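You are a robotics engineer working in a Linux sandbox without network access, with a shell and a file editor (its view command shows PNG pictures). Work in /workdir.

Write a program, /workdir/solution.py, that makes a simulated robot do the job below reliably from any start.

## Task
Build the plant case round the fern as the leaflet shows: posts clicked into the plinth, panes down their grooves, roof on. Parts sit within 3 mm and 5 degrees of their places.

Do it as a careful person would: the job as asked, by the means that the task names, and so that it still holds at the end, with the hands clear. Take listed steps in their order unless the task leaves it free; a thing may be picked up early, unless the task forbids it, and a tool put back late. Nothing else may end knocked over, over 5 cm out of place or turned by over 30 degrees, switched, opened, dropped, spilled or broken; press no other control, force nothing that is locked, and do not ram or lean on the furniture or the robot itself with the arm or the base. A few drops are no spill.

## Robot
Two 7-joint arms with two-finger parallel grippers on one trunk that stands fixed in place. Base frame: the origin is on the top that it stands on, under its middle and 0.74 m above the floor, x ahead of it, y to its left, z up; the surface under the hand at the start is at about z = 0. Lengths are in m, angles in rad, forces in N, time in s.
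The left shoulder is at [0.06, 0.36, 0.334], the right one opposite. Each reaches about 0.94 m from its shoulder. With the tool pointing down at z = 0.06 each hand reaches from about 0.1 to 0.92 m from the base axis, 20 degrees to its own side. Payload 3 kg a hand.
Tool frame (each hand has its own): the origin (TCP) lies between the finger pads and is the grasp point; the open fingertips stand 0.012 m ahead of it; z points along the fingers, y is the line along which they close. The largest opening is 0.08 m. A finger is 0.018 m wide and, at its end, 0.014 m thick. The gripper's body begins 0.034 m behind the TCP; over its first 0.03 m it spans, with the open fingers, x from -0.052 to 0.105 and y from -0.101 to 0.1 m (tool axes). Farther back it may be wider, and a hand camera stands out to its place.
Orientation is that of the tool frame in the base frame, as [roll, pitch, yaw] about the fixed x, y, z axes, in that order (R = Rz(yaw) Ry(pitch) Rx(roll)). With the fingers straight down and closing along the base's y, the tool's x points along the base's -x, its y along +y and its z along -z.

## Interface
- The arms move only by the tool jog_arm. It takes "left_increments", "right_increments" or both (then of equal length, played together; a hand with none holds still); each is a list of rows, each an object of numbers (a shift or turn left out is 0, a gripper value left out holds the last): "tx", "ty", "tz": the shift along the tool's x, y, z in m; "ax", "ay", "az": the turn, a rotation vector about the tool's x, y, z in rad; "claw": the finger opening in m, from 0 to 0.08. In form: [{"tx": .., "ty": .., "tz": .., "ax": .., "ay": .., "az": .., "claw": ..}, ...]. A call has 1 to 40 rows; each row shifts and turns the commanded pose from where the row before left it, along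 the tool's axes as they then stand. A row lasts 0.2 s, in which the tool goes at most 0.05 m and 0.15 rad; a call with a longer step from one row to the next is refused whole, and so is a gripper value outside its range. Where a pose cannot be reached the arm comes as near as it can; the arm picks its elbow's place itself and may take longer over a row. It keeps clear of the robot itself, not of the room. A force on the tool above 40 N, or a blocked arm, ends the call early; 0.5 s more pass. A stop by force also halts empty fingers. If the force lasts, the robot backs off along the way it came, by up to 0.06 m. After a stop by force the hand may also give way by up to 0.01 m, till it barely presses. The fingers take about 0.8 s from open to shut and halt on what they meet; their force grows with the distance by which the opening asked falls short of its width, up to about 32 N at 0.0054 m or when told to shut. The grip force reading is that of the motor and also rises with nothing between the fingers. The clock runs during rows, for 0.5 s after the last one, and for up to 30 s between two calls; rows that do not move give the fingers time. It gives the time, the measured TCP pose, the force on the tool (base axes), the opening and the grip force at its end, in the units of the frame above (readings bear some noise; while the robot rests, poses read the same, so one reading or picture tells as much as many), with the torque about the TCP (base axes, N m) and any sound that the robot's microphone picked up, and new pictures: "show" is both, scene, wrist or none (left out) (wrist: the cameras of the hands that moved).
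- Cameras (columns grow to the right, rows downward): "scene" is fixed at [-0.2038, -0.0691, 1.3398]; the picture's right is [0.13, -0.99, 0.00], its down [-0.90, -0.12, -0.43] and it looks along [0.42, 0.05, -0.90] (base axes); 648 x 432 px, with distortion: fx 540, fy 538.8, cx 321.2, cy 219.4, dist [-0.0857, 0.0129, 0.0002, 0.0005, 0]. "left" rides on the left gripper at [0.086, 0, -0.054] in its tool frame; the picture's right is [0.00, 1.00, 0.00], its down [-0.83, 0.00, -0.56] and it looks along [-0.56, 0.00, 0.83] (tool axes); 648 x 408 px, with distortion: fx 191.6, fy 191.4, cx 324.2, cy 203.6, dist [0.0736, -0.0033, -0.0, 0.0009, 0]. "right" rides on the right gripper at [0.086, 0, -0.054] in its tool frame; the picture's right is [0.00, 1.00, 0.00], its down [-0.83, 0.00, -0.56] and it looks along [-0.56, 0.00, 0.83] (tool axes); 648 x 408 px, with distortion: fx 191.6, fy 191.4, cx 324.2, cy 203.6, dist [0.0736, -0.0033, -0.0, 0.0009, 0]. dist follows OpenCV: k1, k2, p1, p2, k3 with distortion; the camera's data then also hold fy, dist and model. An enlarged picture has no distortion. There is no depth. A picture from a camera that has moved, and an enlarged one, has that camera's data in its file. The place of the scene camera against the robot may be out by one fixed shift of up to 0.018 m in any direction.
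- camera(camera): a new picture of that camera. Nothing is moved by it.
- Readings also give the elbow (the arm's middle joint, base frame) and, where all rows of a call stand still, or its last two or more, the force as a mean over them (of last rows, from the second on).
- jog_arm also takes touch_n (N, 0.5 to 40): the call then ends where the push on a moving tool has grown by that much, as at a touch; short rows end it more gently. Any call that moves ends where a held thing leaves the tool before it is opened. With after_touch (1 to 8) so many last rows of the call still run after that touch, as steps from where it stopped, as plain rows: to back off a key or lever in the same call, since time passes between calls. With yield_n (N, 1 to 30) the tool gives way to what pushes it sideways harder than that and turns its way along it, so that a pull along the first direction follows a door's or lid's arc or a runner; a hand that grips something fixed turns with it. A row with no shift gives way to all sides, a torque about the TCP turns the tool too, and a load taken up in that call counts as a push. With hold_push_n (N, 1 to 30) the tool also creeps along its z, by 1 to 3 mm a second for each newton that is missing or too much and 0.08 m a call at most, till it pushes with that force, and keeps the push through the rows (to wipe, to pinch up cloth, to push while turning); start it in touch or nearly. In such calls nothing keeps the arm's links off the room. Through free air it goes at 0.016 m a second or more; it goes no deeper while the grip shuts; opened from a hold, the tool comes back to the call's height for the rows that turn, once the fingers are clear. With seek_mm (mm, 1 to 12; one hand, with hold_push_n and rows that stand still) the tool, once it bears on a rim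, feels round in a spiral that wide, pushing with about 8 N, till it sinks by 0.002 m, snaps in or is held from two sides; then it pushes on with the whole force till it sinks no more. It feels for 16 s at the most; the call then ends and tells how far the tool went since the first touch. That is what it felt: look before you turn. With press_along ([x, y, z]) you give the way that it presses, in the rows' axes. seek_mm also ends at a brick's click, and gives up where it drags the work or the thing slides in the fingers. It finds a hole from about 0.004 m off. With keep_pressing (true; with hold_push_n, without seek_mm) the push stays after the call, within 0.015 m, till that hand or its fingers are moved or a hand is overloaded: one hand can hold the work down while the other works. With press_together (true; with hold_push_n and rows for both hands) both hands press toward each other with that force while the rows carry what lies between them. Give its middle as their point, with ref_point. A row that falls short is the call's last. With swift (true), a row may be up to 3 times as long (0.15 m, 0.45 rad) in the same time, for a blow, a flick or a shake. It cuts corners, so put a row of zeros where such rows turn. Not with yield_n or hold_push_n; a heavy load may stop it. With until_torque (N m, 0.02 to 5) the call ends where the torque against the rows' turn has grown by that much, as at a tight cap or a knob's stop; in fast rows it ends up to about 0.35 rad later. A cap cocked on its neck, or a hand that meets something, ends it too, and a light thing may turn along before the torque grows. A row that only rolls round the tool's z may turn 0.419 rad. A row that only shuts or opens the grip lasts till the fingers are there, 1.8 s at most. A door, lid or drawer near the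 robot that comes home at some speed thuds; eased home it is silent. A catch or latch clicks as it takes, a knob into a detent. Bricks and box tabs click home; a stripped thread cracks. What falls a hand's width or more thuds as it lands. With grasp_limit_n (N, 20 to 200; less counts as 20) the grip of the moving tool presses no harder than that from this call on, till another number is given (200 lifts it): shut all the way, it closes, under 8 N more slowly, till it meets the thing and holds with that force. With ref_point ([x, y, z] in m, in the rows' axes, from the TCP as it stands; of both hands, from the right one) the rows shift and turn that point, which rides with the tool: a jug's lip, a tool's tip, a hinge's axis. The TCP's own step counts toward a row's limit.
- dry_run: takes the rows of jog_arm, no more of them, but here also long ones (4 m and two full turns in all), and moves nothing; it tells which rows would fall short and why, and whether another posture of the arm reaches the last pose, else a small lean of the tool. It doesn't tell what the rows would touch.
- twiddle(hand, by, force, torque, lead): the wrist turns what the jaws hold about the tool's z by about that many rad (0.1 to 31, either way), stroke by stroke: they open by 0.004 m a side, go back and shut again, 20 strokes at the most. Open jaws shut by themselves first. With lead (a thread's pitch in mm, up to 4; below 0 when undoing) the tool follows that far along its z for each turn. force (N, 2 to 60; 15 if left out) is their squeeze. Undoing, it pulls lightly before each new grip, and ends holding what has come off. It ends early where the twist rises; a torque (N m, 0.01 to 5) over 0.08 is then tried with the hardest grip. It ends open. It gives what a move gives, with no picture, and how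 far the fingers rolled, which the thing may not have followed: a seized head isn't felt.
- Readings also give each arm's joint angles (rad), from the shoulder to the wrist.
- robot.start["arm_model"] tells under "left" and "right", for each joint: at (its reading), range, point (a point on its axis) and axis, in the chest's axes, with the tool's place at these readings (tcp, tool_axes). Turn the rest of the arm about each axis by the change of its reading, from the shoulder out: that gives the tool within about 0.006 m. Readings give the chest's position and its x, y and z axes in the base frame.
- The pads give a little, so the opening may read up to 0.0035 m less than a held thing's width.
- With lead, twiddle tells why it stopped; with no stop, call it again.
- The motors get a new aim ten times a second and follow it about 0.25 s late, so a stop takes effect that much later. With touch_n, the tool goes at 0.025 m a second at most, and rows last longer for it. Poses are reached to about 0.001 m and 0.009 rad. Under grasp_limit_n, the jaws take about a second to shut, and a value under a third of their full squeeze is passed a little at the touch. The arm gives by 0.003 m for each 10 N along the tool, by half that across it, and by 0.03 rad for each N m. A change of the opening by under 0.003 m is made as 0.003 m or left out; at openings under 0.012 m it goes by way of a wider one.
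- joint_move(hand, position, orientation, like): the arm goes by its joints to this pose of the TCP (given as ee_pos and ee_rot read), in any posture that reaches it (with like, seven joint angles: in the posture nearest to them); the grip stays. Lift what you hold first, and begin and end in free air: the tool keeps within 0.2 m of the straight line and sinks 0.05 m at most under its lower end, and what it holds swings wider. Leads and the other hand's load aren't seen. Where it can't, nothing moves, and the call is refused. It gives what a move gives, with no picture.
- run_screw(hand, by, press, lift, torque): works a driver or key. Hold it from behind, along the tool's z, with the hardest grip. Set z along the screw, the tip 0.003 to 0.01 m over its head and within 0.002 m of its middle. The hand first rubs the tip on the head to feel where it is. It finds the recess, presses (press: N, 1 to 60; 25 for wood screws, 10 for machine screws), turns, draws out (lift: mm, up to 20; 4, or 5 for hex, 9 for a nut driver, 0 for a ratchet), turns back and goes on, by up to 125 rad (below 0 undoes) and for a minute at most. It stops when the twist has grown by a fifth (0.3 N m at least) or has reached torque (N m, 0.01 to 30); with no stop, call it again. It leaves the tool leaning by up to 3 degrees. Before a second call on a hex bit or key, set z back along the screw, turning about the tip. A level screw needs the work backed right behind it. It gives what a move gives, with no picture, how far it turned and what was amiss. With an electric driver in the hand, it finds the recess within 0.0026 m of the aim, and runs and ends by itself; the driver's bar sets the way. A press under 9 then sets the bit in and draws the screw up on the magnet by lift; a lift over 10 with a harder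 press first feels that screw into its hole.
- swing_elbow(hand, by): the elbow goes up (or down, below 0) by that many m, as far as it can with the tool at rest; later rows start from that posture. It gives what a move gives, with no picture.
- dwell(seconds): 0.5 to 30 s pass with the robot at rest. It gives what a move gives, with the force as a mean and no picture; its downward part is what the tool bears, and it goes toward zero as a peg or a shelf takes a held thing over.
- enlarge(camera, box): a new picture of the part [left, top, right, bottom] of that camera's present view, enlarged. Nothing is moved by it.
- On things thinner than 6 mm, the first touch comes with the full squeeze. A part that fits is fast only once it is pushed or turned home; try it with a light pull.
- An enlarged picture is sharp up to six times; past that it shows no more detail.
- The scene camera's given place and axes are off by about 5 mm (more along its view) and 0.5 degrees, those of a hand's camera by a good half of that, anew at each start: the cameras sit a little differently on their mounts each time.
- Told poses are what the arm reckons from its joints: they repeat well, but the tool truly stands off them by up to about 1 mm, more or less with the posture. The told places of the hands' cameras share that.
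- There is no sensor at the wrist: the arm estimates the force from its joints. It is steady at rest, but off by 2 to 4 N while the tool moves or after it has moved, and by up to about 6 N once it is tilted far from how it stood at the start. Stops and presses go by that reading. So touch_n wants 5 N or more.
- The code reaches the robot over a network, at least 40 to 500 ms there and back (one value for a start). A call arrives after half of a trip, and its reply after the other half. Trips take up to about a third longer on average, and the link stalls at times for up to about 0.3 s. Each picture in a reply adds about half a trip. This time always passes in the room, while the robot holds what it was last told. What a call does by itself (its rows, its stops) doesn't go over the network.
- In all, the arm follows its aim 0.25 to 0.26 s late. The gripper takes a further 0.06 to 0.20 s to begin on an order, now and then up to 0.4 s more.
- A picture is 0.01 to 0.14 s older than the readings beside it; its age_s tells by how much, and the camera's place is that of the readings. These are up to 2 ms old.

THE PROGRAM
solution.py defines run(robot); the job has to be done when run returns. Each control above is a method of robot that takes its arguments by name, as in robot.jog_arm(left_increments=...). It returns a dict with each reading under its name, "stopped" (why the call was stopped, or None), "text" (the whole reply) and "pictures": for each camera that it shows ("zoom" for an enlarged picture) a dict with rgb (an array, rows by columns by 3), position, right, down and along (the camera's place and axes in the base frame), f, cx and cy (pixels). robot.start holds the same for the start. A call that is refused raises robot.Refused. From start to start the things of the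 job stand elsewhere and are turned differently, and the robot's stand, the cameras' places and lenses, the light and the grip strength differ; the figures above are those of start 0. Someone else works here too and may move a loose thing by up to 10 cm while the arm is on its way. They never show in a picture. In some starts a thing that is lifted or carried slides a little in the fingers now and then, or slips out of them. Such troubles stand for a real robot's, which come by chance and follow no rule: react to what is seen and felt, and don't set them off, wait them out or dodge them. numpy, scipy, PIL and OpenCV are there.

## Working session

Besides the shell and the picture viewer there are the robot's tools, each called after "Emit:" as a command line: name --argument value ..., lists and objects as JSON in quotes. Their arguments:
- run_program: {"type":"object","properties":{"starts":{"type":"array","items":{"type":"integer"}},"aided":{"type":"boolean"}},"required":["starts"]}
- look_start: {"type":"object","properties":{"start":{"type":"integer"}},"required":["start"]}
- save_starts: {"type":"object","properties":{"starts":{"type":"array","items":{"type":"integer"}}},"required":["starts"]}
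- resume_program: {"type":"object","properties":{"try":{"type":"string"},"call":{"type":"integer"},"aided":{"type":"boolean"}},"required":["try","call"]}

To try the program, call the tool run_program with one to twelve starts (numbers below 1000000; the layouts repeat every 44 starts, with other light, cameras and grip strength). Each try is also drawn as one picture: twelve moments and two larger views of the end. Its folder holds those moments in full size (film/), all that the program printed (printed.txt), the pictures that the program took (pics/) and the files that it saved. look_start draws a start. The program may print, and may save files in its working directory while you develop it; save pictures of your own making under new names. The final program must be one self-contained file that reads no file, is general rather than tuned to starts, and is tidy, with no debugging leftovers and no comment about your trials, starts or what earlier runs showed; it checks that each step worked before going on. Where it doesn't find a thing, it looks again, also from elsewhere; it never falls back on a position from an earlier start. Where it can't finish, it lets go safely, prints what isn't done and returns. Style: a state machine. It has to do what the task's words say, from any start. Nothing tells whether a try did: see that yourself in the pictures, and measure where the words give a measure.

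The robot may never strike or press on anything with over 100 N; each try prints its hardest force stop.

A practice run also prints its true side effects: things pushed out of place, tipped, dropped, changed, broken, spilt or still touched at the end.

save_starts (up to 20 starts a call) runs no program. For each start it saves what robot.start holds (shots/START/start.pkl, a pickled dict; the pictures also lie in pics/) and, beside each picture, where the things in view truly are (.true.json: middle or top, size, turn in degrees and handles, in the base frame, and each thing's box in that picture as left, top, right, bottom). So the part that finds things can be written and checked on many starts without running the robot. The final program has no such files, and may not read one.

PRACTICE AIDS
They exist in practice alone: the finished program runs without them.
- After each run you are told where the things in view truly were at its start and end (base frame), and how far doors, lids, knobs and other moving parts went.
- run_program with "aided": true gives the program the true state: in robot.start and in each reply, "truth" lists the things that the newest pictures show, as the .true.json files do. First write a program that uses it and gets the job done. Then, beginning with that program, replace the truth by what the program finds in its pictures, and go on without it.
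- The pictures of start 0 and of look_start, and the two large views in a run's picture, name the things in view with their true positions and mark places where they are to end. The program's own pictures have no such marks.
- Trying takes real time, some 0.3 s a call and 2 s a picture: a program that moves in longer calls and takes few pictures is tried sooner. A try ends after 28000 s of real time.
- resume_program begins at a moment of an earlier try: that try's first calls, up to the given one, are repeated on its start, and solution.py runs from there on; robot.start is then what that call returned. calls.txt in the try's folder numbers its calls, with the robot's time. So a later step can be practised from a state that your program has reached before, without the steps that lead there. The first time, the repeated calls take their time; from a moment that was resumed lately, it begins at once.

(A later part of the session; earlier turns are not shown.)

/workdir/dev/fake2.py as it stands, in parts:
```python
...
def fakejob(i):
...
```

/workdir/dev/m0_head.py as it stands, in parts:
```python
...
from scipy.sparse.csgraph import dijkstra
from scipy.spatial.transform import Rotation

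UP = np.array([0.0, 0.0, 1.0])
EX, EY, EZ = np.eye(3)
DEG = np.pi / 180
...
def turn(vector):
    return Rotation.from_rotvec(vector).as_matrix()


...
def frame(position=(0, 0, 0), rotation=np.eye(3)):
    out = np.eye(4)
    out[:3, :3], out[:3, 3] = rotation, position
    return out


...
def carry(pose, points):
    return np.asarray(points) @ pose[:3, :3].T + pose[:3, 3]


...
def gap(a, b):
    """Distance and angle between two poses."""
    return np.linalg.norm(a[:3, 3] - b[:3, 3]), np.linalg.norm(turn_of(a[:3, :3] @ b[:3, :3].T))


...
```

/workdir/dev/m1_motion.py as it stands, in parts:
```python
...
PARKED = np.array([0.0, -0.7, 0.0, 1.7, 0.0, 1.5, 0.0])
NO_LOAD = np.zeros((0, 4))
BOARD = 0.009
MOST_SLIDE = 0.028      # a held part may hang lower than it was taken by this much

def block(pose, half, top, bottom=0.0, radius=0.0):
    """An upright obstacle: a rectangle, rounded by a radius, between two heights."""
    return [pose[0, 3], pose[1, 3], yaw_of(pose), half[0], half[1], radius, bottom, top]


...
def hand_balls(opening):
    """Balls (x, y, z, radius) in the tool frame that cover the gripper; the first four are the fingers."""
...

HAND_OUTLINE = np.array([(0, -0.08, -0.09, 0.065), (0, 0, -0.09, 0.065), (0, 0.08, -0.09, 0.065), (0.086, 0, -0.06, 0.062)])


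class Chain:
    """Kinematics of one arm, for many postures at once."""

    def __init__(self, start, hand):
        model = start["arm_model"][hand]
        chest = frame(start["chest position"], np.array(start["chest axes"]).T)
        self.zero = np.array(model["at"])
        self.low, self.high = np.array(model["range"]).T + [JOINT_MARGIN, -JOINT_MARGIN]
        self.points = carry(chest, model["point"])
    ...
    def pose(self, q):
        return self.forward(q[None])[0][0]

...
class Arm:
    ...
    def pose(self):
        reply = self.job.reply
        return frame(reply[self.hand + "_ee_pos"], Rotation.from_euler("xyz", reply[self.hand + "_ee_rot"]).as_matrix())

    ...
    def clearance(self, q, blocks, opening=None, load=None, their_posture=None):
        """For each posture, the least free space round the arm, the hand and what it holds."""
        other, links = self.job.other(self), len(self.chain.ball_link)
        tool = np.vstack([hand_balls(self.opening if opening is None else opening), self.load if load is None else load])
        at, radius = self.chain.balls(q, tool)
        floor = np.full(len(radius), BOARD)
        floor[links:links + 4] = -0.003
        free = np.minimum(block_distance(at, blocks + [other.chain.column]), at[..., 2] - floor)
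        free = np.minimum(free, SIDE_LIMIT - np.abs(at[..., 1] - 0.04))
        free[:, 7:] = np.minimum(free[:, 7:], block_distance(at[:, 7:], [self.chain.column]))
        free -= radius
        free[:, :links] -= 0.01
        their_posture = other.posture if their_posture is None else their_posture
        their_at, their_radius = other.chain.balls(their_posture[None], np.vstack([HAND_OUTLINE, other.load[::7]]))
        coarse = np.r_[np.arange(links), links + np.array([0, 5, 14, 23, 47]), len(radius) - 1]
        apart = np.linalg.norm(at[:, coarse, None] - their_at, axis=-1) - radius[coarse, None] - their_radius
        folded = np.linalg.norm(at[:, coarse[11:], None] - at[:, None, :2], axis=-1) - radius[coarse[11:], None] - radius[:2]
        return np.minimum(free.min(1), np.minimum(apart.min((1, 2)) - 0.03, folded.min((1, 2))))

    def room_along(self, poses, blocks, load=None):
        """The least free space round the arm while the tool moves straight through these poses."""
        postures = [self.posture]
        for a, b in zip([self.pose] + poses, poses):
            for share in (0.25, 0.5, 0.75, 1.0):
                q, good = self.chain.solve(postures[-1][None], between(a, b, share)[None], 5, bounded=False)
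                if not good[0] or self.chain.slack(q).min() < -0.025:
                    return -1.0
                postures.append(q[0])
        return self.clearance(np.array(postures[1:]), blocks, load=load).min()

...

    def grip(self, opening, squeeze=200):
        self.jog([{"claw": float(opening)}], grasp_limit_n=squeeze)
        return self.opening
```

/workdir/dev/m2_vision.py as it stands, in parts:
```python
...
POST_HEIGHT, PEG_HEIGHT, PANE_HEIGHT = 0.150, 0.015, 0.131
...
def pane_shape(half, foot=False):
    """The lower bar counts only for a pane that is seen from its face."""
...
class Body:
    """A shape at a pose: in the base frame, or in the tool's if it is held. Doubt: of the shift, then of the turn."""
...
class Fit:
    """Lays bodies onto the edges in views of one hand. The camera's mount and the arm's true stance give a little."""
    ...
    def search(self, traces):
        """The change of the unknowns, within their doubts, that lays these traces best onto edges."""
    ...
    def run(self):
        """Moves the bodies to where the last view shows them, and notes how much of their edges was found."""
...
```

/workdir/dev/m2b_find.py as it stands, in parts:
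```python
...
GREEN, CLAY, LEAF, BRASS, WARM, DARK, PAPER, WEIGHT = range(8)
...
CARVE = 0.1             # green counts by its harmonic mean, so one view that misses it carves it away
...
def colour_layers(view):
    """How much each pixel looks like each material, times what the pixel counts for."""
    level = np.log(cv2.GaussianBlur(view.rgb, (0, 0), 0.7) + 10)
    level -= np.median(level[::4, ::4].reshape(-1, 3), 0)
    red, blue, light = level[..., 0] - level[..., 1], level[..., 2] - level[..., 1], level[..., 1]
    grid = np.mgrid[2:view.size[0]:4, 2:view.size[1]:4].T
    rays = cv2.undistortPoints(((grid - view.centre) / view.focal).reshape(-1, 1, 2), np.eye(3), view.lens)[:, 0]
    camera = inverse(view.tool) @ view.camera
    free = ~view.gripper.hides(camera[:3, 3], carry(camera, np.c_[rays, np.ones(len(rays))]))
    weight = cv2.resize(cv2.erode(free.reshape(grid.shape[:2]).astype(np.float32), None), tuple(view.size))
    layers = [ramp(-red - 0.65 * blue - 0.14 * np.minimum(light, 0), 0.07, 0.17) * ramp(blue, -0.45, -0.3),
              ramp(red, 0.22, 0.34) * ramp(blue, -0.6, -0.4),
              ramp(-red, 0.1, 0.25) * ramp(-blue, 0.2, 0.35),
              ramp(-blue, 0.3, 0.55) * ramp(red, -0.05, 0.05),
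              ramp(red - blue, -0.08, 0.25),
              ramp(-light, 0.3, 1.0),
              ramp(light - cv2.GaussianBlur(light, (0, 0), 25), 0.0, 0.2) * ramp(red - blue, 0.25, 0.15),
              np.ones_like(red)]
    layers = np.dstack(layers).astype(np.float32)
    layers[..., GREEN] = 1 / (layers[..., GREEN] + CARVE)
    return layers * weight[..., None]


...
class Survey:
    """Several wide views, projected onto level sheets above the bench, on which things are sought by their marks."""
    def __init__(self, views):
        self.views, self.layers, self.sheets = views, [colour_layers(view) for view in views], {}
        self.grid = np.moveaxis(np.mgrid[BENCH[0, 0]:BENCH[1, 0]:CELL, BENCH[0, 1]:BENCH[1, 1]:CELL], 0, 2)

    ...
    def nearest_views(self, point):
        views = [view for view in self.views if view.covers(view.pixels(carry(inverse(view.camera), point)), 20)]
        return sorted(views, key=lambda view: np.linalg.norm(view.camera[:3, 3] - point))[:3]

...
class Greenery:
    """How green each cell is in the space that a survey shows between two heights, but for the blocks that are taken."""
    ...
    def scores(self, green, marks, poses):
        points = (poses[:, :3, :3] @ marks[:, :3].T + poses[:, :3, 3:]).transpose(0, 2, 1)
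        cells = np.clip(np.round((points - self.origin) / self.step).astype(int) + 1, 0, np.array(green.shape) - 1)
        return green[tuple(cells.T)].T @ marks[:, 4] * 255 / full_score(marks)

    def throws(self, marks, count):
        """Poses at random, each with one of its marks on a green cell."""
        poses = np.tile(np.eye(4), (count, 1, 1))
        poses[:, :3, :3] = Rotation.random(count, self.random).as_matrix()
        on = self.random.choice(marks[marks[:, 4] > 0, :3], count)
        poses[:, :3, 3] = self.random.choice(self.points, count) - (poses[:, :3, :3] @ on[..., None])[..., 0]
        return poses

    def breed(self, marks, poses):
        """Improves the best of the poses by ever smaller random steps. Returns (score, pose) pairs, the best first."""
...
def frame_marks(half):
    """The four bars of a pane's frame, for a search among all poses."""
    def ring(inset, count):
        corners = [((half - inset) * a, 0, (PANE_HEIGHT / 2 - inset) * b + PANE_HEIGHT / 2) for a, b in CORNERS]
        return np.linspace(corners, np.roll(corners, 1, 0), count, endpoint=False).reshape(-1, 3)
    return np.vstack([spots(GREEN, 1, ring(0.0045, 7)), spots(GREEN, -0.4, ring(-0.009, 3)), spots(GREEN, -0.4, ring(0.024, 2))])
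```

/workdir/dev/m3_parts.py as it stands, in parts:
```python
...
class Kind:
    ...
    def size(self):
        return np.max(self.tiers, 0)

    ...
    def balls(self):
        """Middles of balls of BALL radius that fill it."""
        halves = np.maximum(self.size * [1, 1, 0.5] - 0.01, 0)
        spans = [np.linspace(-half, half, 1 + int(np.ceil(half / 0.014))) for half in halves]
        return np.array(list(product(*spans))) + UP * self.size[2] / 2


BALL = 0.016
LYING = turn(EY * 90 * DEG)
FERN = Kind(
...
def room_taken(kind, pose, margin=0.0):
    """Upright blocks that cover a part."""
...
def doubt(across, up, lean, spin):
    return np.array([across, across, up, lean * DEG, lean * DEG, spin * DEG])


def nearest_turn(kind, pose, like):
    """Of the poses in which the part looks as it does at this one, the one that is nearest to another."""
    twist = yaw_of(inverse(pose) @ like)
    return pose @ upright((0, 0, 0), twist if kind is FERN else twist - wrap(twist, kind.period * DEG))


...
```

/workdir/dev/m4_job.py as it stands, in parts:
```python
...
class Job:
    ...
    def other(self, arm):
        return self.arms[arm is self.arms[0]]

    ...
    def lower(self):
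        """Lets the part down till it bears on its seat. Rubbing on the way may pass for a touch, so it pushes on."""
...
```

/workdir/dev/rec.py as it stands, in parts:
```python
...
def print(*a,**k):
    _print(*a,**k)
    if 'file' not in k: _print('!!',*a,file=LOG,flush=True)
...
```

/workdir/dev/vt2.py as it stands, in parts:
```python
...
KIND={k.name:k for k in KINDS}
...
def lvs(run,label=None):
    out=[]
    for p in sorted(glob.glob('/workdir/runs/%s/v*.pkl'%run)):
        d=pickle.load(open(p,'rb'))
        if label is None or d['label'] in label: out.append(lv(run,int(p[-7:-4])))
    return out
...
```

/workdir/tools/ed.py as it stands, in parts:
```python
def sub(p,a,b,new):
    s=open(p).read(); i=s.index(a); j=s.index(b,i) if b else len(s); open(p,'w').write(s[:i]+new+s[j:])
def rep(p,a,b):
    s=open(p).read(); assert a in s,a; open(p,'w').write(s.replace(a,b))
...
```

```bash
cd /workdir && cat dev/rec.py dev/exP1.py dev/t_pane.py dev/fake2.py tools/ed.py; cat dev/vt2.py
```

```text
# ---- development only: records pictures and calls
import pickle, time, sys, warnings; warnings.simplefilter('ignore')
np.set_printoptions(precision=4,suppress=True,linewidth=200)
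LOG=open('log.txt','w'); REC=[None]
def _pp(p): return '%s rot %s'%(np.round(p[:3,3]*1000,1),np.round(Rotation.from_matrix(p[:3,:3]).as_euler('xyz',degrees=True),2))
def _s(x):
    if isinstance(x,Body): return '<%s %s%s sup %.2f/%.0f>'%(x.kind.name if hasattr(x,'kind') else 'case','held ' if x.held else '',_pp(x.pose),x.support,x.seen)
    if isinstance(x,np.ndarray) and x.shape==(4,4): return _pp(x)
    if isinstance(x,(float,np.floating)): return '%.4f'%x
    return str(x)
NAMES={'fern':'potted button fern','post':'corner post','roof':'hipped roof','long pane':'long pane','short pane':'short pane','case':'slate plinth'}
def TRACE(*a):
    print('  #',*[_s(x) for x in a],file=LOG,flush=True)
    r=REC[0]
    for x in a:
        if isinstance(x,Body) and r.last.get('truth'):
            k=getattr(x,'kind',None); P=r.job.arm.pose@x.pose if x.held else x.pose; c=carry(P,[0,0,k.size[2]/2 if k else .015])
            T=[t for t in r.last['truth'] if t['name']==NAMES[k.name if k else 'case']]
            if T:
                t=min(T,key=lambda t:np.linalg.norm(t['centre']-c))
                print('    truth',t['name'],t['centre'],'yaw',t['yaw'],'tilt',t['tilt'],'mine-true',np.round((c-t['centre'])*1000,1),'yaw %.1f tilt %.1f'%(yaw_of(P)/DEG,lean_of(P)/DEG),file=LOG,flush=True)
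def FIT(f):
    r=REC[0]
    pickle.dump([(t.view.n,t.pixels,(lambda w,s:s*np.exp(-(w/t.sigma)**2/4))(*t.match(np.zeros(len(f.state)),3))) for t in f.last],open('f%03d.pkl'%r.n,'wb'))
    return f
_vi=View.__init__
def _vi2(s,*a): _vi(s,*a); s.n=REC[0].n
View.__init__=_vi2
class Recorder:
    def __init__(s,robot):
        s.robot=robot; s.start=robot.start; s.Refused=robot.Refused; s.last=dict(robot.start); s.n=0; s.job=None; REC[0]=s; s.seen={}
    def __getattr__(s,name):
        def call(**kw):
            f=sys._getframe(1); names=[]
            while f: names.append(f.f_code.co_name); f=f.f_back
            label=names[names.index('run')-1]
            s.n+=1
            try: r=getattr(s.robot,name)(**kw)
            except s.Refused as e: print(s.n,label,name,'REFUSED',e,{k:np.round(v,2) for k,v in kw.items() if k in('position','like')},'from',np.round(s.last[kw['hand']+'_joint angles'],2) if 'hand' in kw else '',file=LOG,flush=True); s.n-=1; raise
            s.last={**s.last,**r}
            for cam,pic in (r.get('pictures') or {}).items():
                p=dict(pic); p['rgb']=cv2.imencode('.png',pic['rgb'][:,:,::-1])[1]; hand=kw.get('camera',cam); j=s.job
                state=dict(plinth=j.plinth and j.plinth.pose,part=j.part and (j.part.kind.name,j.part.pose,j.part.held),built=[(b.kind.name,b.seat) for b in j.built],loose=[(b.kind.name,b.pose) for b in j.loose])
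                pickle.dump(dict(pic=p,hand=hand,label=label,state=state,mount=next((a.mount for a in j.arms if a.hand==hand),np.eye(4)),rep={k:v for k,v in s.last.items() if k not in('pictures','arm_model','text')}),open('v%03d.pkl'%s.n,'wb'))
            h=kw.get('hand') or ('left' if 'left_increments' in kw else 'right' if 'right_increments' in kw else None)
            how={k:v for k,v in kw.items() if k in('touch_n','box','camera')}
            if h:
                A=[a for a in s.job.arms if a.hand==h][0]; E=(np.array(r[h+'_ee_pos'])-(kw['position'] if 'position' in kw else A.aim[:3,3]))*1000
                how['e']=' '.join('%.1f'%e for e in E)
            if h: print(s.n,label,name[:3],h,'t',r['t'],r[h+'_ee_pos'],r[h+'_ee_rot'],'F',r[h+'_contact_force'],'o',r[h+'_opening'],how or '',(r['stopped'] or '').split(';')[0][:130],'HEARD '+r['heard'] if r.get('heard') else '',file=LOG,flush=True)
            else: print(s.n,label,name,how,'HEARD '+r['heard'] if r.get('heard') else '',file=LOG,flush=True)
            return r
        return call
_print=print
def print(*a,**k):
    _print(*a,**k)
    if 'file' not in k: _print('!!',*a,file=LOG,flush=True)
_tk=Job.take
def take(j):
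    if OFFSET and j.part.kind in PANES and j.part in j.loose:
        g=j.random.choice(OFFSET); print('test offset',g); j.part.pose=j.part.pose@frame(EX*g)
        j.arm.move(standoff(j.part.pose@j.grip.pose))
    return _tk(j)
Job.take=take; OFFSET=None
RESUME=None; FIRST='approach'; DROP=None; UNTIL=None
_sw=Arm.swing
def swing(a,q):
    j=a.job; D=j.__dict__.get('drop')
    if D and j.holds() and j.part.kind.name==D['kind'] and sum(b.kind is j.part.kind for b in j.built)==D['nth'] and not D.get('done'):
        D['done']=True
        p0=a.pose; _sw(a,a.posture+(q-a.posture)*D['frac']); v=a.pose[:3,:3].T@unit(a.pose[:3,3]-p0[:3,3])*0.012
        c=min(.08,j.grip.width+.016); a.jog([dict(tx=v[0],ty=v[1],tz=v[2],claw=c) for c in (c,c,c,c)]); a.aim=a.pose; a.grip(0.0)
        raise Trouble('dropped by the test')
    _sw(a,q)
Arm.swing=swing
def snapshot(j):
    ix=lambda L,x:[k for k,y in enumerate(L) if y is x][0]
    pickle.dump(dict(start=j.robot.start,plinth=j.plinth.pose,room=j.room,leaflet=j.leaflet,row=j.row,racks=j.racks,boards=j.boards,loose=[(ix(KINDS,p.kind),p.pose) for p in j.loose],built=[(ix(KINDS,p.kind),ix(p.kind.seats,p.seat),p.pose) for p in j.built],
        arms=[(a.mount,a.aim) for a in j.arms],n=j.robot.n,arm=j.arm and ix(j.arms,j.arm),last={k:v for k,v in j.robot.last.items() if k!='pictures'}) | dict(start=None),open('s%03d.pkl'%j.robot.n,'wb'))
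_ap=Job.approach
def approach(j):
    snapshot(j)
    if UNTIL and len(j.built)>=(UNTIL if UNTIL>0 else j.until) and not any(p.lies for p in j.loose) and not any(map(j.missing,KINDS)): print('enough'); return None
    return _ap(j)
Job.approach=approach
def run(robot):
    r=Recorder(robot)
    if RESUME:
        S=pickle.load(open('/workdir/runs/%s/s%03d.pkl'%RESUME,'rb')); r.start=pickle.load(open('/workdir/runs/%s/start.pkl'%RESUME[0],'rb')); r.last={**S['last'],**r.last}; r.n=S['n']
    pickle.dump(r.start,open('start.pkl','wb'))
    j=Job(r); r.job=j
    if DROP:
        g=np.random.default_rng(int(abs(sum(r.start['left_ee_pos']))*1e4)+int(r.start['pictures']['scene']['rgb'].sum())%1000); K=[k for k in KINDS if k.name==DROP][0]
        j.drop=dict(kind=DROP,nth=int(g.integers(min(2,len(K.seats)))),frac=g.uniform(.2,.7)); j.until=sum(len(k.seats) for k in KINDS[:KINDS.index(K)])+j.drop['nth']+1; print(j.drop)
    if RESUME:
        j.reply={**j.reply,**r.last}; j.plinth=Body(plinth_shape(),S['plinth']); j.leaflet=S.get('leaflet') or leaflet_blocks(S['room'][0][0]-.095,S['room'][0][1],S['room'][0][4]); j.row=S['row'] if 'row' in S else np.array([S['corner'][0][0]-.81,S['corner'][1][1]+.8]); j.racks=S.get('racks') or [block(p,*RACKS[KINDS[k]]) for k,p in pickle.load(open('/workdir/runs/%s/s031.pkl'%RESUME[0],'rb'))['loose'] if KINDS[k] in RACKS]; j.loose=[Part(KINDS[k],p) for k,p in S['loose']]; j.calibrated=list(j.arms)
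        j.boards=S.get('boards') or [board_under([Part(KINDS[k],p) for k,p in pickle.load(open('/workdir/runs/%s/s031.pkl'%RESUME[0],'rb'))['loose'] if KINDS[k] in kinds],beyond) for kinds,beyond in BOARD_BEYOND.items()]
        for k,s,p in S['built']: b=Part(KINDS[k],p); b.seat=KINDS[k].seats[s]; j.built.append(b)
        for a,(m,aim) in zip(j.arms,S['arms']): a.mount,a.aim=m,aim
        j.arm=None if S['arm'] is None else j.arms[S['arm']]; j.begin=getattr(j,FIRST)
    j.run(); import resource; print('t',r.last['t'],'calls',r.n,'cpu %.0f'%time.process_time(),'MB',resource.getrusage(0).ru_maxrss//1024)

# experiment: drop a pane at once, find it by the truth, pinch the rail
def lying_shape(half):
    shape = pane_shape(half); shape.box(0,0,half-0.008,0.0017,0,0.0076); return shape
def _hash(r): return int(abs(sum(r.start['left_ee_pos']))*1e4)+int(r.start['pictures']['scene']['rgb'].sum())%1000
def approach(j):
    r=j.robot
    if not hasattr(j,'drop'):
        g=np.random.default_rng(_hash(r)); j.K=PANES[g.integers(2)]
        j.drop=dict(kind=j.K.name,nth=0,frac=g.uniform(.15,.8)); print(j.drop)
        KINDS.remove(j.K); KINDS.insert(0,j.K)
    if not j.drop.get('done'): return _ap(j)
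    return j.pinch
Job.approach=approach
def tr(j):
    r=j.robot; j.call('camera',camera='scene'); T=[t for t in r.last['truth'] if t['name']==j.K.name]
    t=max(T,key=lambda t:t['tilt']+100*(t['centre'][2]>.1)); print('  truth',t,file=LOG,flush=True); return t
def pinch(j):
    r=j.robot; K=j.K
    for a in j.arms: a.travel(PARKED,j.obstacles())
    t=tr(j)
    if t['tilt']<30: print('stands'); return None
    c=np.array(t['centre']); cands=[upright(c,t['yaw']*DEG)@frame(rotation=turn(EX*s*t['tilt']*DEG))@frame(-EZ*.0655) for s in(1,-1)]
    ways=[[hand_down(c*[1,1,0]+UP*.19-.04*turn(UP*y*DEG)@-EX,y*DEG)] for y in range(0,360,30)]
    best=min(((a,*a.postures(ways,j.obstacles(),.03)) for a in j.arms),key=lambda x:x[1].min()); arm=j.arm=best[0]
    arm.grip(.03); j.go(arm,best[2][best[1].argmin()],j.obstacles())
    pts=carry(cands[0],K.corners*1.2); views=j.look_sideways(pts)+[j.look(arm,pts)]
    B=[Body(lying_shape(K.size[0]),p) for p in cands]
    for b in B:
        for s in(1,.4): b.doubt=s*doubt(.003,.003,4,3); FIT(Fit(views,[b]).run())
        TRACE('cand',b)
    P=max(B,key=lambda b:b.support).pose
    if P[2,1]<0: P=P@upright((0,0,0),np.pi)
    tools=[P@frame([x,.0142,.124],np.c_[EX*s,EZ*s,-EY]) for s in(1,-1) for x in(0,)]
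    ways=[[shifted(t,UP*.1),t,t@frame(-EZ*.03)] for t in tools]
    best=min(((a,*a.postures(ways,j.obstacles(),.03,tries=96,room=-.002)) for a in j.arms),key=lambda x:x[1].min())
    if np.isinf(best[1].min()): print('no pinch way'); return None
    arm=j.arm=best[0]; k=best[1].argmin(); tool=tools[k]; arm.grip(.028); j.go(arm,best[2][k],j.obstacles())
    j.look(arm); TRACE('tool',tool)
    arm.move(tool@frame(-EZ*.006),.01,touch_n=8); arm.move(tool@frame(EZ*.012),.002,touch_n=5)
    TRACE('touch at',inverse(tool)@arm.pose); j.look(arm)
    w=arm.grip(0.0); TRACE('width',w); j.look(arm); tr(j)
    arm.lift(.03,.005); j.look(arm); tr(j); arm.lift(.07,.0125); j.look(arm); tr(j); print('after lift',arm.opening,tr(j))
    if arm.opening<.005: return None
    j.call('dwell',seconds=3)
    arm.load=np.c_[carry(inverse(tool)@P,K.balls),np.full(len(K.balls),BALL)]
    arm.travel(PARKED,j.obstacles()); j.look(arm); print('parked',arm.opening,tr(j))
    q=PARKED+[0,.2,0,0,0,.6,1.5]; arm.swing(q); j.look(arm); arm.swing(PARKED); j.look(arm); print('swung',arm.opening,tr(j))
    return None
Job.pinch=pinch
exec(open('/workdir/dev/vt2.py').read())
import re
def FIT(f): return f
def run_one(run):
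    V=lvs(run,['survey']); g=[v for v in V if v.size[0]==648 and v.lens.any()][-8:]
    L=open('/workdir/runs/%s/log.txt'%run).read(); t=eval(re.search(r"truth (\{.*\})",L).group(1)); K=KIND[t['name']]
    C=[(float(m[3]),frame(np.array(m[1].split(),float)/1000,Rotation.from_euler('xyz',np.array(m[2].split(),float),degrees=True).as_matrix())) for m in re.finditer(r"# cand <case \[(.*?)\] rot \[(.*?)\] sup ([\d.]+)",L)]
    if not C: return
    P=max(C,key=lambda c:c[0])[1]
    st=g[0].state; taken=[b for n,p in st['loose'] for b in room_taken(KIND[n],p,.006)]+[block(frame([-.4,0,0]),(.5,1),1,-1),block(frame([1.16,0,0]),(.5,1),1,-1)]
    t0=time.time(); S=Survey(g); G=Greenery(S,0,.21,taken); t1=time.time(); M=frame_marks(K.size[0])
    R=G.breed(M,G.throws(M,30000)); t2=time.time()
    mid=lambda p:carry(p,UP*.0655)
    out=[]
    for s,p in R:
        if all(np.linalg.norm(mid(p)-mid(q))>.012 or abs(p[:3,2]@q[:3,2])<.95 for _,q in out): out.append((s,p))
        if len(out)==4: break
    print(run,K.name,'pts',len(G.points),'true score %.2f'%G.scores(G.sharp,M,P[None])[0],'t %.1f %.1f'%(t1-t0,t2-t1),'good %d'%sum(np.linalg.norm(mid(p)-mid(P))<.01 and abs(p[:3,2]@P[:3,2])>.97 for s,p in R))
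    for s,p in out:
        res=[]
        for q in (p,p@frame(UP*PANE_HEIGHT,turn(EY*np.pi))):
            b=Body(pane_shape(K.size[0],True),q)
            for sc in (1,.4): b.doubt=sc*doubt(.003,.003,3,3); Fit(S.nearest_views(mid(p)),[b]).run()
            res.append('%.2f (%.0fmm %.0fdeg)'%(b.support,1000*np.linalg.norm(mid(b.pose)-mid(P)),gap(nearest_turn(K,b.pose,P),P)[1]/DEG))
        print('   %.2f'%s,'d %.0f'%(1000*np.linalg.norm(mid(p)-mid(P))),'n %.0f h %.0f'%tuple(np.arccos(min(1,abs(p[:3,k]@P[:3,k])))/DEG for k in(1,2)),res)
for r in sys.argv[1:]: run_one(r)
import pickle,time,sys,json
for m in ('m0_head','m1_motion','m2_vision','m2b_find','m3_parts','m4_job'): exec(open('/workdir/dev/%s.py'%m).read())
np.set_printoptions(precision=3,suppress=True,linewidth=170)
from types import SimpleNamespace as NS
def TRACE(*a): pass
NM={'potted button fern':FERN,'corner post':POST,'hipped roof':ROOF,'long pane':LONG_PANE,'short pane':SHORT_PANE}
def truth(i):
    th={}
    for c in ['scene','left','right']:
        for t in json.load(open(f'/workdir/shots/{i}/pics/000_{c}.true.json'))['things']:
            th.setdefault(t['name'],{})[tuple(t['centre'])]=t
    return {k:list(v.values()) for k,v in th.items()}
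def fakejob(i):
    j=Job(NS(start=pickle.load(open(f'/workdir/shots/{i}/start.pkl','rb')))); th=truth(i); j.th=th
    for a in j.arms: j.reply[a.hand+'_joint angles']=PARKED.tolist()
    tp=lambda t: upright([*t['centre'][:2],t['foot_top_z'][0]],t['yaw']*DEG)
    j.plinth=Body(plinth_shape(),tp(th['slate plinth'][0])); l=th['case leaflet'][0]['centre']
    j.leaflet=leaflet_blocks(l[0]-.093,l[1],LEAFLET_HALF+.02); b=th['long pane']; j.row=np.array([max(t["centre"][0] for t in b)-.0825,b[0]["centre"][1]])
    for n,k in NM.items():
        for t in th.get(n,[]):
            pose=tp(t)
            if k is FERN and t['tilt']>30: pose=upright(t['centre'],(t['yaw']-90)*DEG)@frame(rotation=turn(EY*t['tilt']*DEG))@frame(-EZ*.0505)
            j.loose.append(Part(k,pose))
    j.racks=[block(p.pose,*RACKS[p.kind]) for p in j.loose if p.kind in RACKS]; j.boards=[board_under([p for p in j.loose if p.kind in kinds],beyond) for kinds,beyond in BOARD_BEYOND.items() if any(p.kind in kinds for p in j.loose)]
    return j
def sub(p,a,b,new):
    s=open(p).read(); i=s.index(a); j=s.index(b,i) if b else len(s); open(p,'w').write(s[:i]+new+s[j:])
def rep(p,a,b):
    s=open(p).read(); assert a in s,a; open(p,'w').write(s.replace(a,b))
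H='/workdir/dev/m0_head.py'; M='/workdir/dev/m1_motion.py'; V='/workdir/dev/m2_vision.py'; F='/workdir/dev/m2b_find.py'; J='/workdir/dev/m4_job.py'; P='/workdir/dev/m3_parts.py'; R='/workdir/dev/rec.py'
exec(open('/workdir/dev/vt.py').read())
for m in ('m3_parts',): exec(open('/workdir/dev/%s.py'%m).read())
KIND={k.name:k for k in KINDS}
def lv(run,n):
    p='/workdir/runs/%s/v%03d.pkl'%(run,n); v=loadv(p); v.state=pickle.load(open(p,'rb'))['state']; v.n=n; return v
def lvs(run,label=None):
    out=[]
    for p in sorted(glob.glob('/workdir/runs/%s/v*.pkl'%run)):
        d=pickle.load(open(p,'rb'))
        if label is None or d['label'] in label: out.append(lv(run,int(p[-7:-4])))
    return out
def logged(run,n,scale=1):
    v=lv(run,n); im=cv2.resize(v.rgb[:,:,::-1].astype(np.uint8),None,fx=scale,fy=scale,interpolation=cv2.INTER_CUBIC)
    for k in range(n,n+3):
        try: F=pickle.load(open('/workdir/runs/%s/f%03d.pkl'%(run,k),'rb'))
        except FileNotFoundError: continue
        hit=False
        for m,px,g in F:
            if m==n:
                hit=True
                for p,s in zip(px,g):
                    q=np.round((p+.5)*scale-.5).astype(int); im[q[1],q[0]]=im[q[1],q[0]+1]=(0,255,255) if s>.4 else (255,0,255)
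        if hit: break
    cv2.putText(im,'%s %d %s'%(run,n,v.label),(4,14),0,.45,(255,255,0)); return im
```

```bash
cd /workdir && ls runs/039_start2027 | head; grep -n "" runs/039_start2027/printed.txt | head -20; python3 - <<'E'
import re
L=open('/workdir/runs/039_start2027/calls.txt').read().splitlines()
print(len(L))
for i,l in enumerate(L):
    if 'left the tool' in l or 'stop' in l.lower() or 'thud' in l: print(i,l[:300])
print(L[5][:400])
E
```

```text
calls.txt
film
film.png
pics
printed.txt
solution.py
1:carry_over: the right arm was stopped on its way
2:approach: no long pane is to be seen
3:approach: no long pane is to be seen
4:approach: no long pane is to be seen
5:approach: no long pane is to be seen
6:approach: no long pane is to be seen
7:approach: no long pane is to be seen
8:approach: no long pane is to be seen
9:approach: no long pane is to be seen
10:approach: no long pane is to be seen
11:approach: no long pane is to be seen
12:approach: no long pane is to be seen
13:not done: long pane, short pane, short pane, roof
454
6 10.5 s joint_move
```

```bash
cd /workdir && sed -n 205,260p runs/039_start2027/calls.txt | tr '\n' ';'; ls runs/039_start2027/pics | grep png | tr '\n' ' ' | cut -c1-1500; ls runs/039_start2027/film
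```

```text
205 414.9 s enlarge;206 417.3 s jog_arm;207 420.1 s joint_move;208 423.2 s jog_arm;209 423.7 s enlarge;210 426.0 s jog_arm;211 426.5 s enlarge;212 429.0 s jog_arm;213 432.7 s jog_arm;214 434.2 s jog_arm;215 435.9 s jog_arm;216 437.9 s joint_move;217 439.3 s jog_arm;218 444.2 s jog_arm;219 447.5 s joint_move;220 450.9 s joint_move;221 451.5 s camera;222 453.9 s joint_move;223 454.3 s camera;224 456.3 s joint_move;225 456.9 s camera;226 459.0 s joint_move;227 459.5 s camera;228 461.5 s joint_move;229 464.1 s joint_move;230 466.6 s joint_move;231 467.1 s camera;232 469.5 s joint_move;233 470.0 s camera;234 472.1 s joint_move;235 472.7 s camera;236 474.8 s joint_move;237 475.2 s camera;238 482.3 s jog_arm;239 483.4 s jog_arm;240 485.4 s joint_move;241 487.4 s joint_move;242 490.7 s joint_move;243 491.1 s camera;244 493.8 s joint_move;245 494.2 s camera;246 496.7 s joint_move;247 497.2 s camera;248 499.2 s joint_move;249 499.7 s camera;250 502.0 s joint_move;251 503.9 s joint_move;252 506.6 s joint_move;253 507.1 s camera;254 509.8 s joint_move;255 510.3 s camera;256 512.6 s joint_move;257 513.2 s camera;258 515.3 s joint_move;259 515.7 s camera;260 522.7 s jog_arm;000_left.png 000_right.png 000_scene.png 006_left.png 008_left.png 011_left.png 015_right.png 017_right.png 020_right.png 023_zoom.png 025_zoom.png 028_zoom.png 035_zoom.png 038_zoom.png 041_zoom.png 051_zoom.png 060_zoom.png 063_zoom.png 067_zoom.png 078_zoom.png 080_zoom.png 081_zoom.png 089_zoom.png 097_zoom.png 102_zoom.png 103_zoom.png 115_zoom.png 116_zoom.png 128_zoom.png 129_zoom.png 136_zoom.png 143_zoom.png 147_zoom.png 148_zoom.png 160_zoom.png 161_zoom.png 164_zoom.png 171_zoom.png 175_zoom.png 176_zoom.png 183_zoom.png 184_zoom.png 188_zoom.png 195_zoom.png 198_right.png 199_zoom.png 210_zoom.png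 211_zoom.png 215_zoom.png 217_zoom.png 225_zoom.png 228_right.png 229_zoom.png 237_zoom.png 243_zoom.png 244_zoom.png 248_zoom.png 250_zoom.png 261_left.png 263_left.png 265_left.png 268_left.png 272_right.png 274_right.png 276_right.png 278_right.png 285_left.png 287_left.png 289_left.png 291_left.png 295_right.png 298_right.png 300_right.png 302_right.png 307_left.png 309_left.png 311_left.png 314_left.png 318_right.png 320_right.png 322_right.png 324_right.png 329_left.png 332_left.png 334_left.png 338_right.png 340_right.png 342_right.png 344_right.png 351_left.png 353_left.png 355_left.png 357_left.png 361_right.png 363_right.png 365_right.png 367_right.png 373_left.png 376_left.png 378_left.png 380_left.png 384_right.png 386_right.png 388_right.png 390_right.png 397_left.png 399_left.png 401_left.png 403_left.png 407_right.png 409_right.png 411_right.png 413_right.
00_0s.png
01_41s.png
02_67s.png
03_113s.png
04_159s.png
05_197s.png
06_277s.png
07_353s.png
08_483s.png
09_670s.png
10_750s.png
11_877s.png
```

```bash
cd /workdir && python3 - <<'E'
exec(open('tools/ed.py').read())
# ---- motion: fine model between the arms
rep(H,"from scipy.spatial.transform import Rotation","from scipy.spatial.distance import cdist\nfrom scipy.spatial.transform import Rotation")
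sub(M,"HAND_OUTLINE = ","class Chain","")
sub(M,"        their_at, their_radius = other.chain.balls(","    def room_along","""        their_at, their_radius = other.chain.balls(their_posture[None], np.vstack([hand_balls(other.opening), other.load]))
        their_radius[:links] += 0.015
        apart = (cdist(at.reshape(-1, 3), their_at[0]) - their_radius).min(1).reshape(len(q), -1) - radius
        apart[:, :links] -= 0.015
        ends = np.r_[np.arange(11, links), links + np.array([0, 5, 14, 23, 47]), len(radius) - 1]
        folded = np.linalg.norm(at[:, ends, None] - at[:, None, :2], axis=-1) - radius[ends, None] - radius[:2]
        return np.minimum(np.minimum(free, apart).min(1), folded.min((1, 2)))

""")
rep(M,'''    def grip(self, opening, squeeze=200):''','''    def carries(self, points):
        self.load = np.c_[points, np.full(len(points), BALL)]

    def grip(self, opening, squeeze=200):''')
rep(M,"BOARD = 0.009\n","BALL = 0.016            # a load is covered by balls of this radius\nBOARD = 0.009\n")
rep(P,"BALL = 0.016\n","")
# ---- colours
rep(F,'''    """How much each pixel looks like each material, times what the pixel counts for."""''','''    """How much each pixel looks like each material, and what the pixel counts for."""''')
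rep(F,'''              np.ones_like(red)]
    layers = np.dstack(layers).astype(np.float32)
    layers[..., GREEN] = 1 / (layers[..., GREEN] + CARVE)
    return layers * weight[..., None]
''','''              weight]
    return np.dstack(layers).astype(np.float32)
''')
rep(F,'''        self.grid = np.moveaxis(''','''        for layers in self.layers:
            layers[..., GREEN] = 1 / (layers[..., GREEN] + CARVE)
            layers[..., :WEIGHT] *= layers[..., WEIGHT:]
        self.grid = np.moveaxis(''')
E
python3 - <<'E'
exec(open('/workdir/dev/fake2.py').read())
j=fakejob(0); a=j.arms[0]; print(len(a.chain.ball_link), a.chain.pose(PARKED))
E
cat dev/vt.py | head -30
```

```text
15 [[-0.801 -0.     0.599  0.392]
 [-0.     1.     0.     0.36 ]
 [-0.599  0.    -0.801  0.793]
 [ 0.     0.     0.     1.   ]]
import pickle,time,sys,json
from types import SimpleNamespace as NS
for m in ('m0_head','m1_motion','m2_vision','m2b_find'): exec(open('/workdir/dev/%s.py'%m).read())
np.set_printoptions(precision=2,suppress=True,linewidth=170)
def load(path,hand):
    d=pickle.load(open(path+'.pkl','rb')); r=d['rep']
    tool=frame(r[hand+'_ee_pos'],Rotation.from_euler('xyz',r[hand+'_ee_rot']).as_matrix())
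    v=View(d['pic'],NS(pose=tool,opening=r[hand+'_opening'],mount=np.eye(4))); v.rep=r; return v
def overlay(fit,view,scale=1):
    im=cv2.resize(view.rgb[:,:,::-1].astype(np.uint8),None,fx=scale,fy=scale,interpolation=cv2.INTER_CUBIC)
    for t in fit.last:
        if t.view is view:
            way,sure=t.match(np.zeros(len(fit.state)),3); g=sure*np.exp(-(way/t.sigma)**2/4)
            for p,s in zip(t.pixels,g):
                q=np.round((p+.5)*scale-.5).astype(int); im[q[1],q[0]]=im[q[1],q[0]+1]=(0,255,255) if s>.4 else (255,0,255)
    return im
def show(ims,cols=2,out='/workdir/view/m1.png'):
    h=max(i.shape[0] for i in ims); w=max(i.shape[1] for i in ims); rows=(len(ims)+cols-1)//cols
    M=np.zeros((rows*h,cols*w,3),np.uint8)
    for k,i in enumerate(ims): M[k//cols*h:k//cols*h+i.shape[0],k%cols*w:k%cols*w+i.shape[1]]=i
    cv2.imwrite(out,M)
def pp(p): return '%s rot %s'%(p[:3,3]*1000,Rotation.from_matrix(p[:3,:3]).as_euler('xyz',degrees=True))
STAND=lambda s,a: np.array([s,s,0,0,0,a])
import glob
def loadv(path):
    d=pickle.load(open(path,'rb')); r=d['rep']; hand=d['hand']; p=d['pic']; p['rgb']=cv2.imdecode(p['rgb'],1)[:,:,::-1]
    tool=frame(r[hand+'_ee_pos'],Rotation.from_euler('xyz',r[hand+'_ee_rot']).as_matrix())
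    v=View(p,NS(pose=tool,opening=r[hand+'_opening'],mount=d.get('mount',np.eye(4)))); v.rep=r; v.hand=hand; v.label=d['label']; v.path=path; return v
def loadrun(run): return [loadv(p) for p in sorted(glob.glob('/workdir/runs/%s/v*.pkl'%run))]
def things(views):
```

```bash
cd /workdir && cat > dev/t_pane.py <<'E'
exec(open('/workdir/dev/vt2.py').read())
import re
def FIT(f): return f
def data(run):
    V=lvs(run,['survey']); g=[v for v in V if v.size[0]==648 and v.lens.any()][-8:]
    L=open('/workdir/runs/%s/log.txt'%run).read(); t=eval(re.search(r"truth (\{.*\})",L).group(1)); K=KIND[t['name']]
    C=[(float(m[3]),frame(np.array(m[1].split(),float)/1000,Rotation.from_euler('xyz',np.array(m[2].split(),float),degrees=True).as_matrix())) for m in re.finditer(r"# cand <case \[(.*?)\] rot \[(.*?)\] sup ([\d.]+)",L)]
    return g,K,C and max(C,key=lambda c:c[0])[1],t
def run_one(run):
    g,K,P,t=data(run)
    if not len(P): return
    st=g[0].state; taken=[b for n,p in st['loose'] for b in room_taken(KIND[n],p,.004)]+[block(frame([-.4,0,0]),(.45,1),1,-1),block(frame([1.16,0,0]),(.5,1),1,-1)]+[block(frame([0,s*1.12,0]),(1,.5),1,-1) for s in(1,-1)]
    t0=time.time(); S=Survey(g); G=Greenery(S,0,.21,taken); t1=time.time(); M=frame_marks(K.size[0])
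    R=[r for _ in range(4) for r in G.breed(M,G.throws(M,30000))]; R.sort(key=lambda r:-r[0]); t2=time.time()
    mid=lambda p:carry(p,UP*.0655)
    out=[]
    for s,p in R:
        if all(np.linalg.norm(mid(p)-mid(q))>.012 or abs(p[:3,2]@q[:3,2])<.95 for _,q in out): out.append((s,p))
        if len(out)==3: break
    print(run,K.name,t['centre'],t['tilt'],'pts',len(G.points),'true score %.2f'%G.scores(G.sharp,M,P[None])[0],'t %.1f %.1f'%(t1-t0,t2-t1),'good %d'%sum(np.linalg.norm(mid(p)-mid(P))<.01 and abs(p[:3,2]@P[:3,2])>.97 for s,p in R))
    for s,p in out:
        res=[]
        for q in (p,p@frame(UP*PANE_HEIGHT,turn(EY*np.pi))):
            b=Body(pane_shape(K.size[0],True),q)
            if not S.nearest_views(mid(p)): continue
            for sc in (1,.4): b.doubt=sc*doubt(.003,.003,3,3); Fit(S.nearest_views(mid(p)),[b]).run()
            res.append('%.2f (%.0fmm %.0fdeg)'%(b.support,1000*np.linalg.norm(mid(b.pose)-mid(P)),gap(nearest_turn(K,b.pose,P),P)[1]/DEG))
        print('   %.2f'%s,np.round(mid(p),2),'d %.0f'%(1000*np.linalg.norm(mid(p)-mid(P))),'n %.0f h %.0f'%tuple(np.arccos(min(1,abs(p[:3,k]@P[:3,k])))/DEG for k in(1,2)),res)
    return S,G,P,K
if __name__=='__main__':
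    for r in sys.argv[1:]: run_one(r)
E
python3 dev/t_pane.py 040_start300{0,1,2,3,4,5,6,7} 2>&1 | cut -c1-200
```

```text
040_start3000 long pane [0.552, -0.277, 0.052] 50 pts 17841 true score 0.66 t 7.3 0.9 good 9
   0.72 [ 0.55 -0.27  0.06] d 5 n 1 h 3 ['0.57 (3mm 1deg)', '0.42 (3mm 180deg)']
   0.47 [ 0.53 -0.27  0.05] d 20 n 8 h 90 ['0.24 (13mm 90deg)', '0.21 (21mm 173deg)']
   0.43 [ 0.55 -0.26  0.05] d 18 n 11 h 3 ['0.40 (7mm 178deg)', '0.56 (3mm 1deg)']
040_start3001 short pane [0.306, -0.415, 0.026] 90 pts 15209 true score 0.51 t 6.9 0.8 good 40
   0.87 [ 0.3  -0.42  0.03] d 5 n 7 h 1 ['0.59 (6mm 7deg)', '0.45 (6mm 179deg)']
   0.48 [ 0.31 -0.41  0.04] d 15 n 25 h 89 ['0.31 (17mm 90deg)', '0.34 (15mm 163deg)']
   0.47 [ 0.3  -0.41  0.01] d 17 n 12 h 7 ['0.44 (10mm 6deg)', '0.34 (13mm 176deg)']
040_start3003 long pane [0.461, -0.142, 0.026] 88 pts 17999 true score 0.81 t 7.6 1.1 good 40
   0.83 [ 0.46 -0.14  0.02] d 4 n 2 h 2 ['0.44 (2mm 1deg)', '0.38 (4mm 174deg)']
   0.56 [ 0.47 -0.14  0.01] d 21 n 13 h 5 ['0.35 (9mm 9deg)', '0.36 (11mm 171deg)']
   0.51 [ 0.47 -0.15  0.02] d 11 n 14 h 86 ['0.24 (6mm 89deg)', '0.24 (15mm 172deg)']
040_start3004 long pane [0.467, -0.507, 0.003] 89 pts 17235 true score 0.66 t 7.8 1.1 good 3
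   0.69 [ 0.47 -0.51  0.  ] d 2 n 4 h 4 ['0.33 (2mm 179deg)', '0.48 (2mm 2deg)']
   0.43 [0.43 0.4  0.05] d 907 n 9 h 86 ['0.25 (906mm 177deg)', '0.28 (905mm 86deg)']
   0.42 [ 0.48 -0.5   0.01] d 18 n 9 h 88 ['0.23 (3mm 89deg)', '0.21 (15mm 170deg)']
040_start3005 long pane [0.492, -0.269, 0.026] 89 pts 16078 true score 0.80 t 7.8 1.1 good 29
   0.86 [ 0.49 -0.27  0.02] d 3 n 2 h 2 ['0.46 (2mm 1deg)', '0.33 (3mm 180deg)']
   0.63 [ 0.49 -0.27  0.01] d 15 n 13 h 2 ['0.30 (7mm 178deg)', '0.44 (5mm 1deg)']
   0.54 [ 0.5  -0.26  0.03] d 16 n 8 h 89 ['0.28 (10mm 176deg)', '0.23 (15mm 89deg)']
040_start3006 long pane [0.44, -0.225, 0.057] 46 pts 14628 true score 0.58 t 7.5 1.1 good 5
   0.77 [ 0.44 -0.22  0.06] d 2 n 3 h 3 ['0.57 (2mm 0deg)', '0.51 (3mm 180deg)']
   0.55 [ 0.46 -0.22  0.08] d 27 n 2 h 3 ['0.34 (20mm 179deg)', '0.32 (21mm 5deg)']
   0.52 [ 0.43 -0.22  0.07] d 14 n 13 h 4 ['0.45 (9mm 10deg)', '0.41 (10mm 180deg)']
040_start3007 long pane [0.495, -0.255, 0.025] 78 pts 18042 true score 0.58 t 7.6 1.1 good 16
   0.68 [ 0.49 -0.25  0.02] d 2 n 3 h 3 ['0.34 (5mm 179deg)', '0.40 (4mm 1deg)']
   0.55 [0.4  0.22 0.04] d 485 n 12 h 15 ['0.24 (475mm 13deg)', '0.26 (475mm 171deg)']
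   0.48 [0.4  0.2  0.03] d 469 n 12 h 17 ['0.25 (474mm 14deg)', '0.27 (474mm 172deg)']
```

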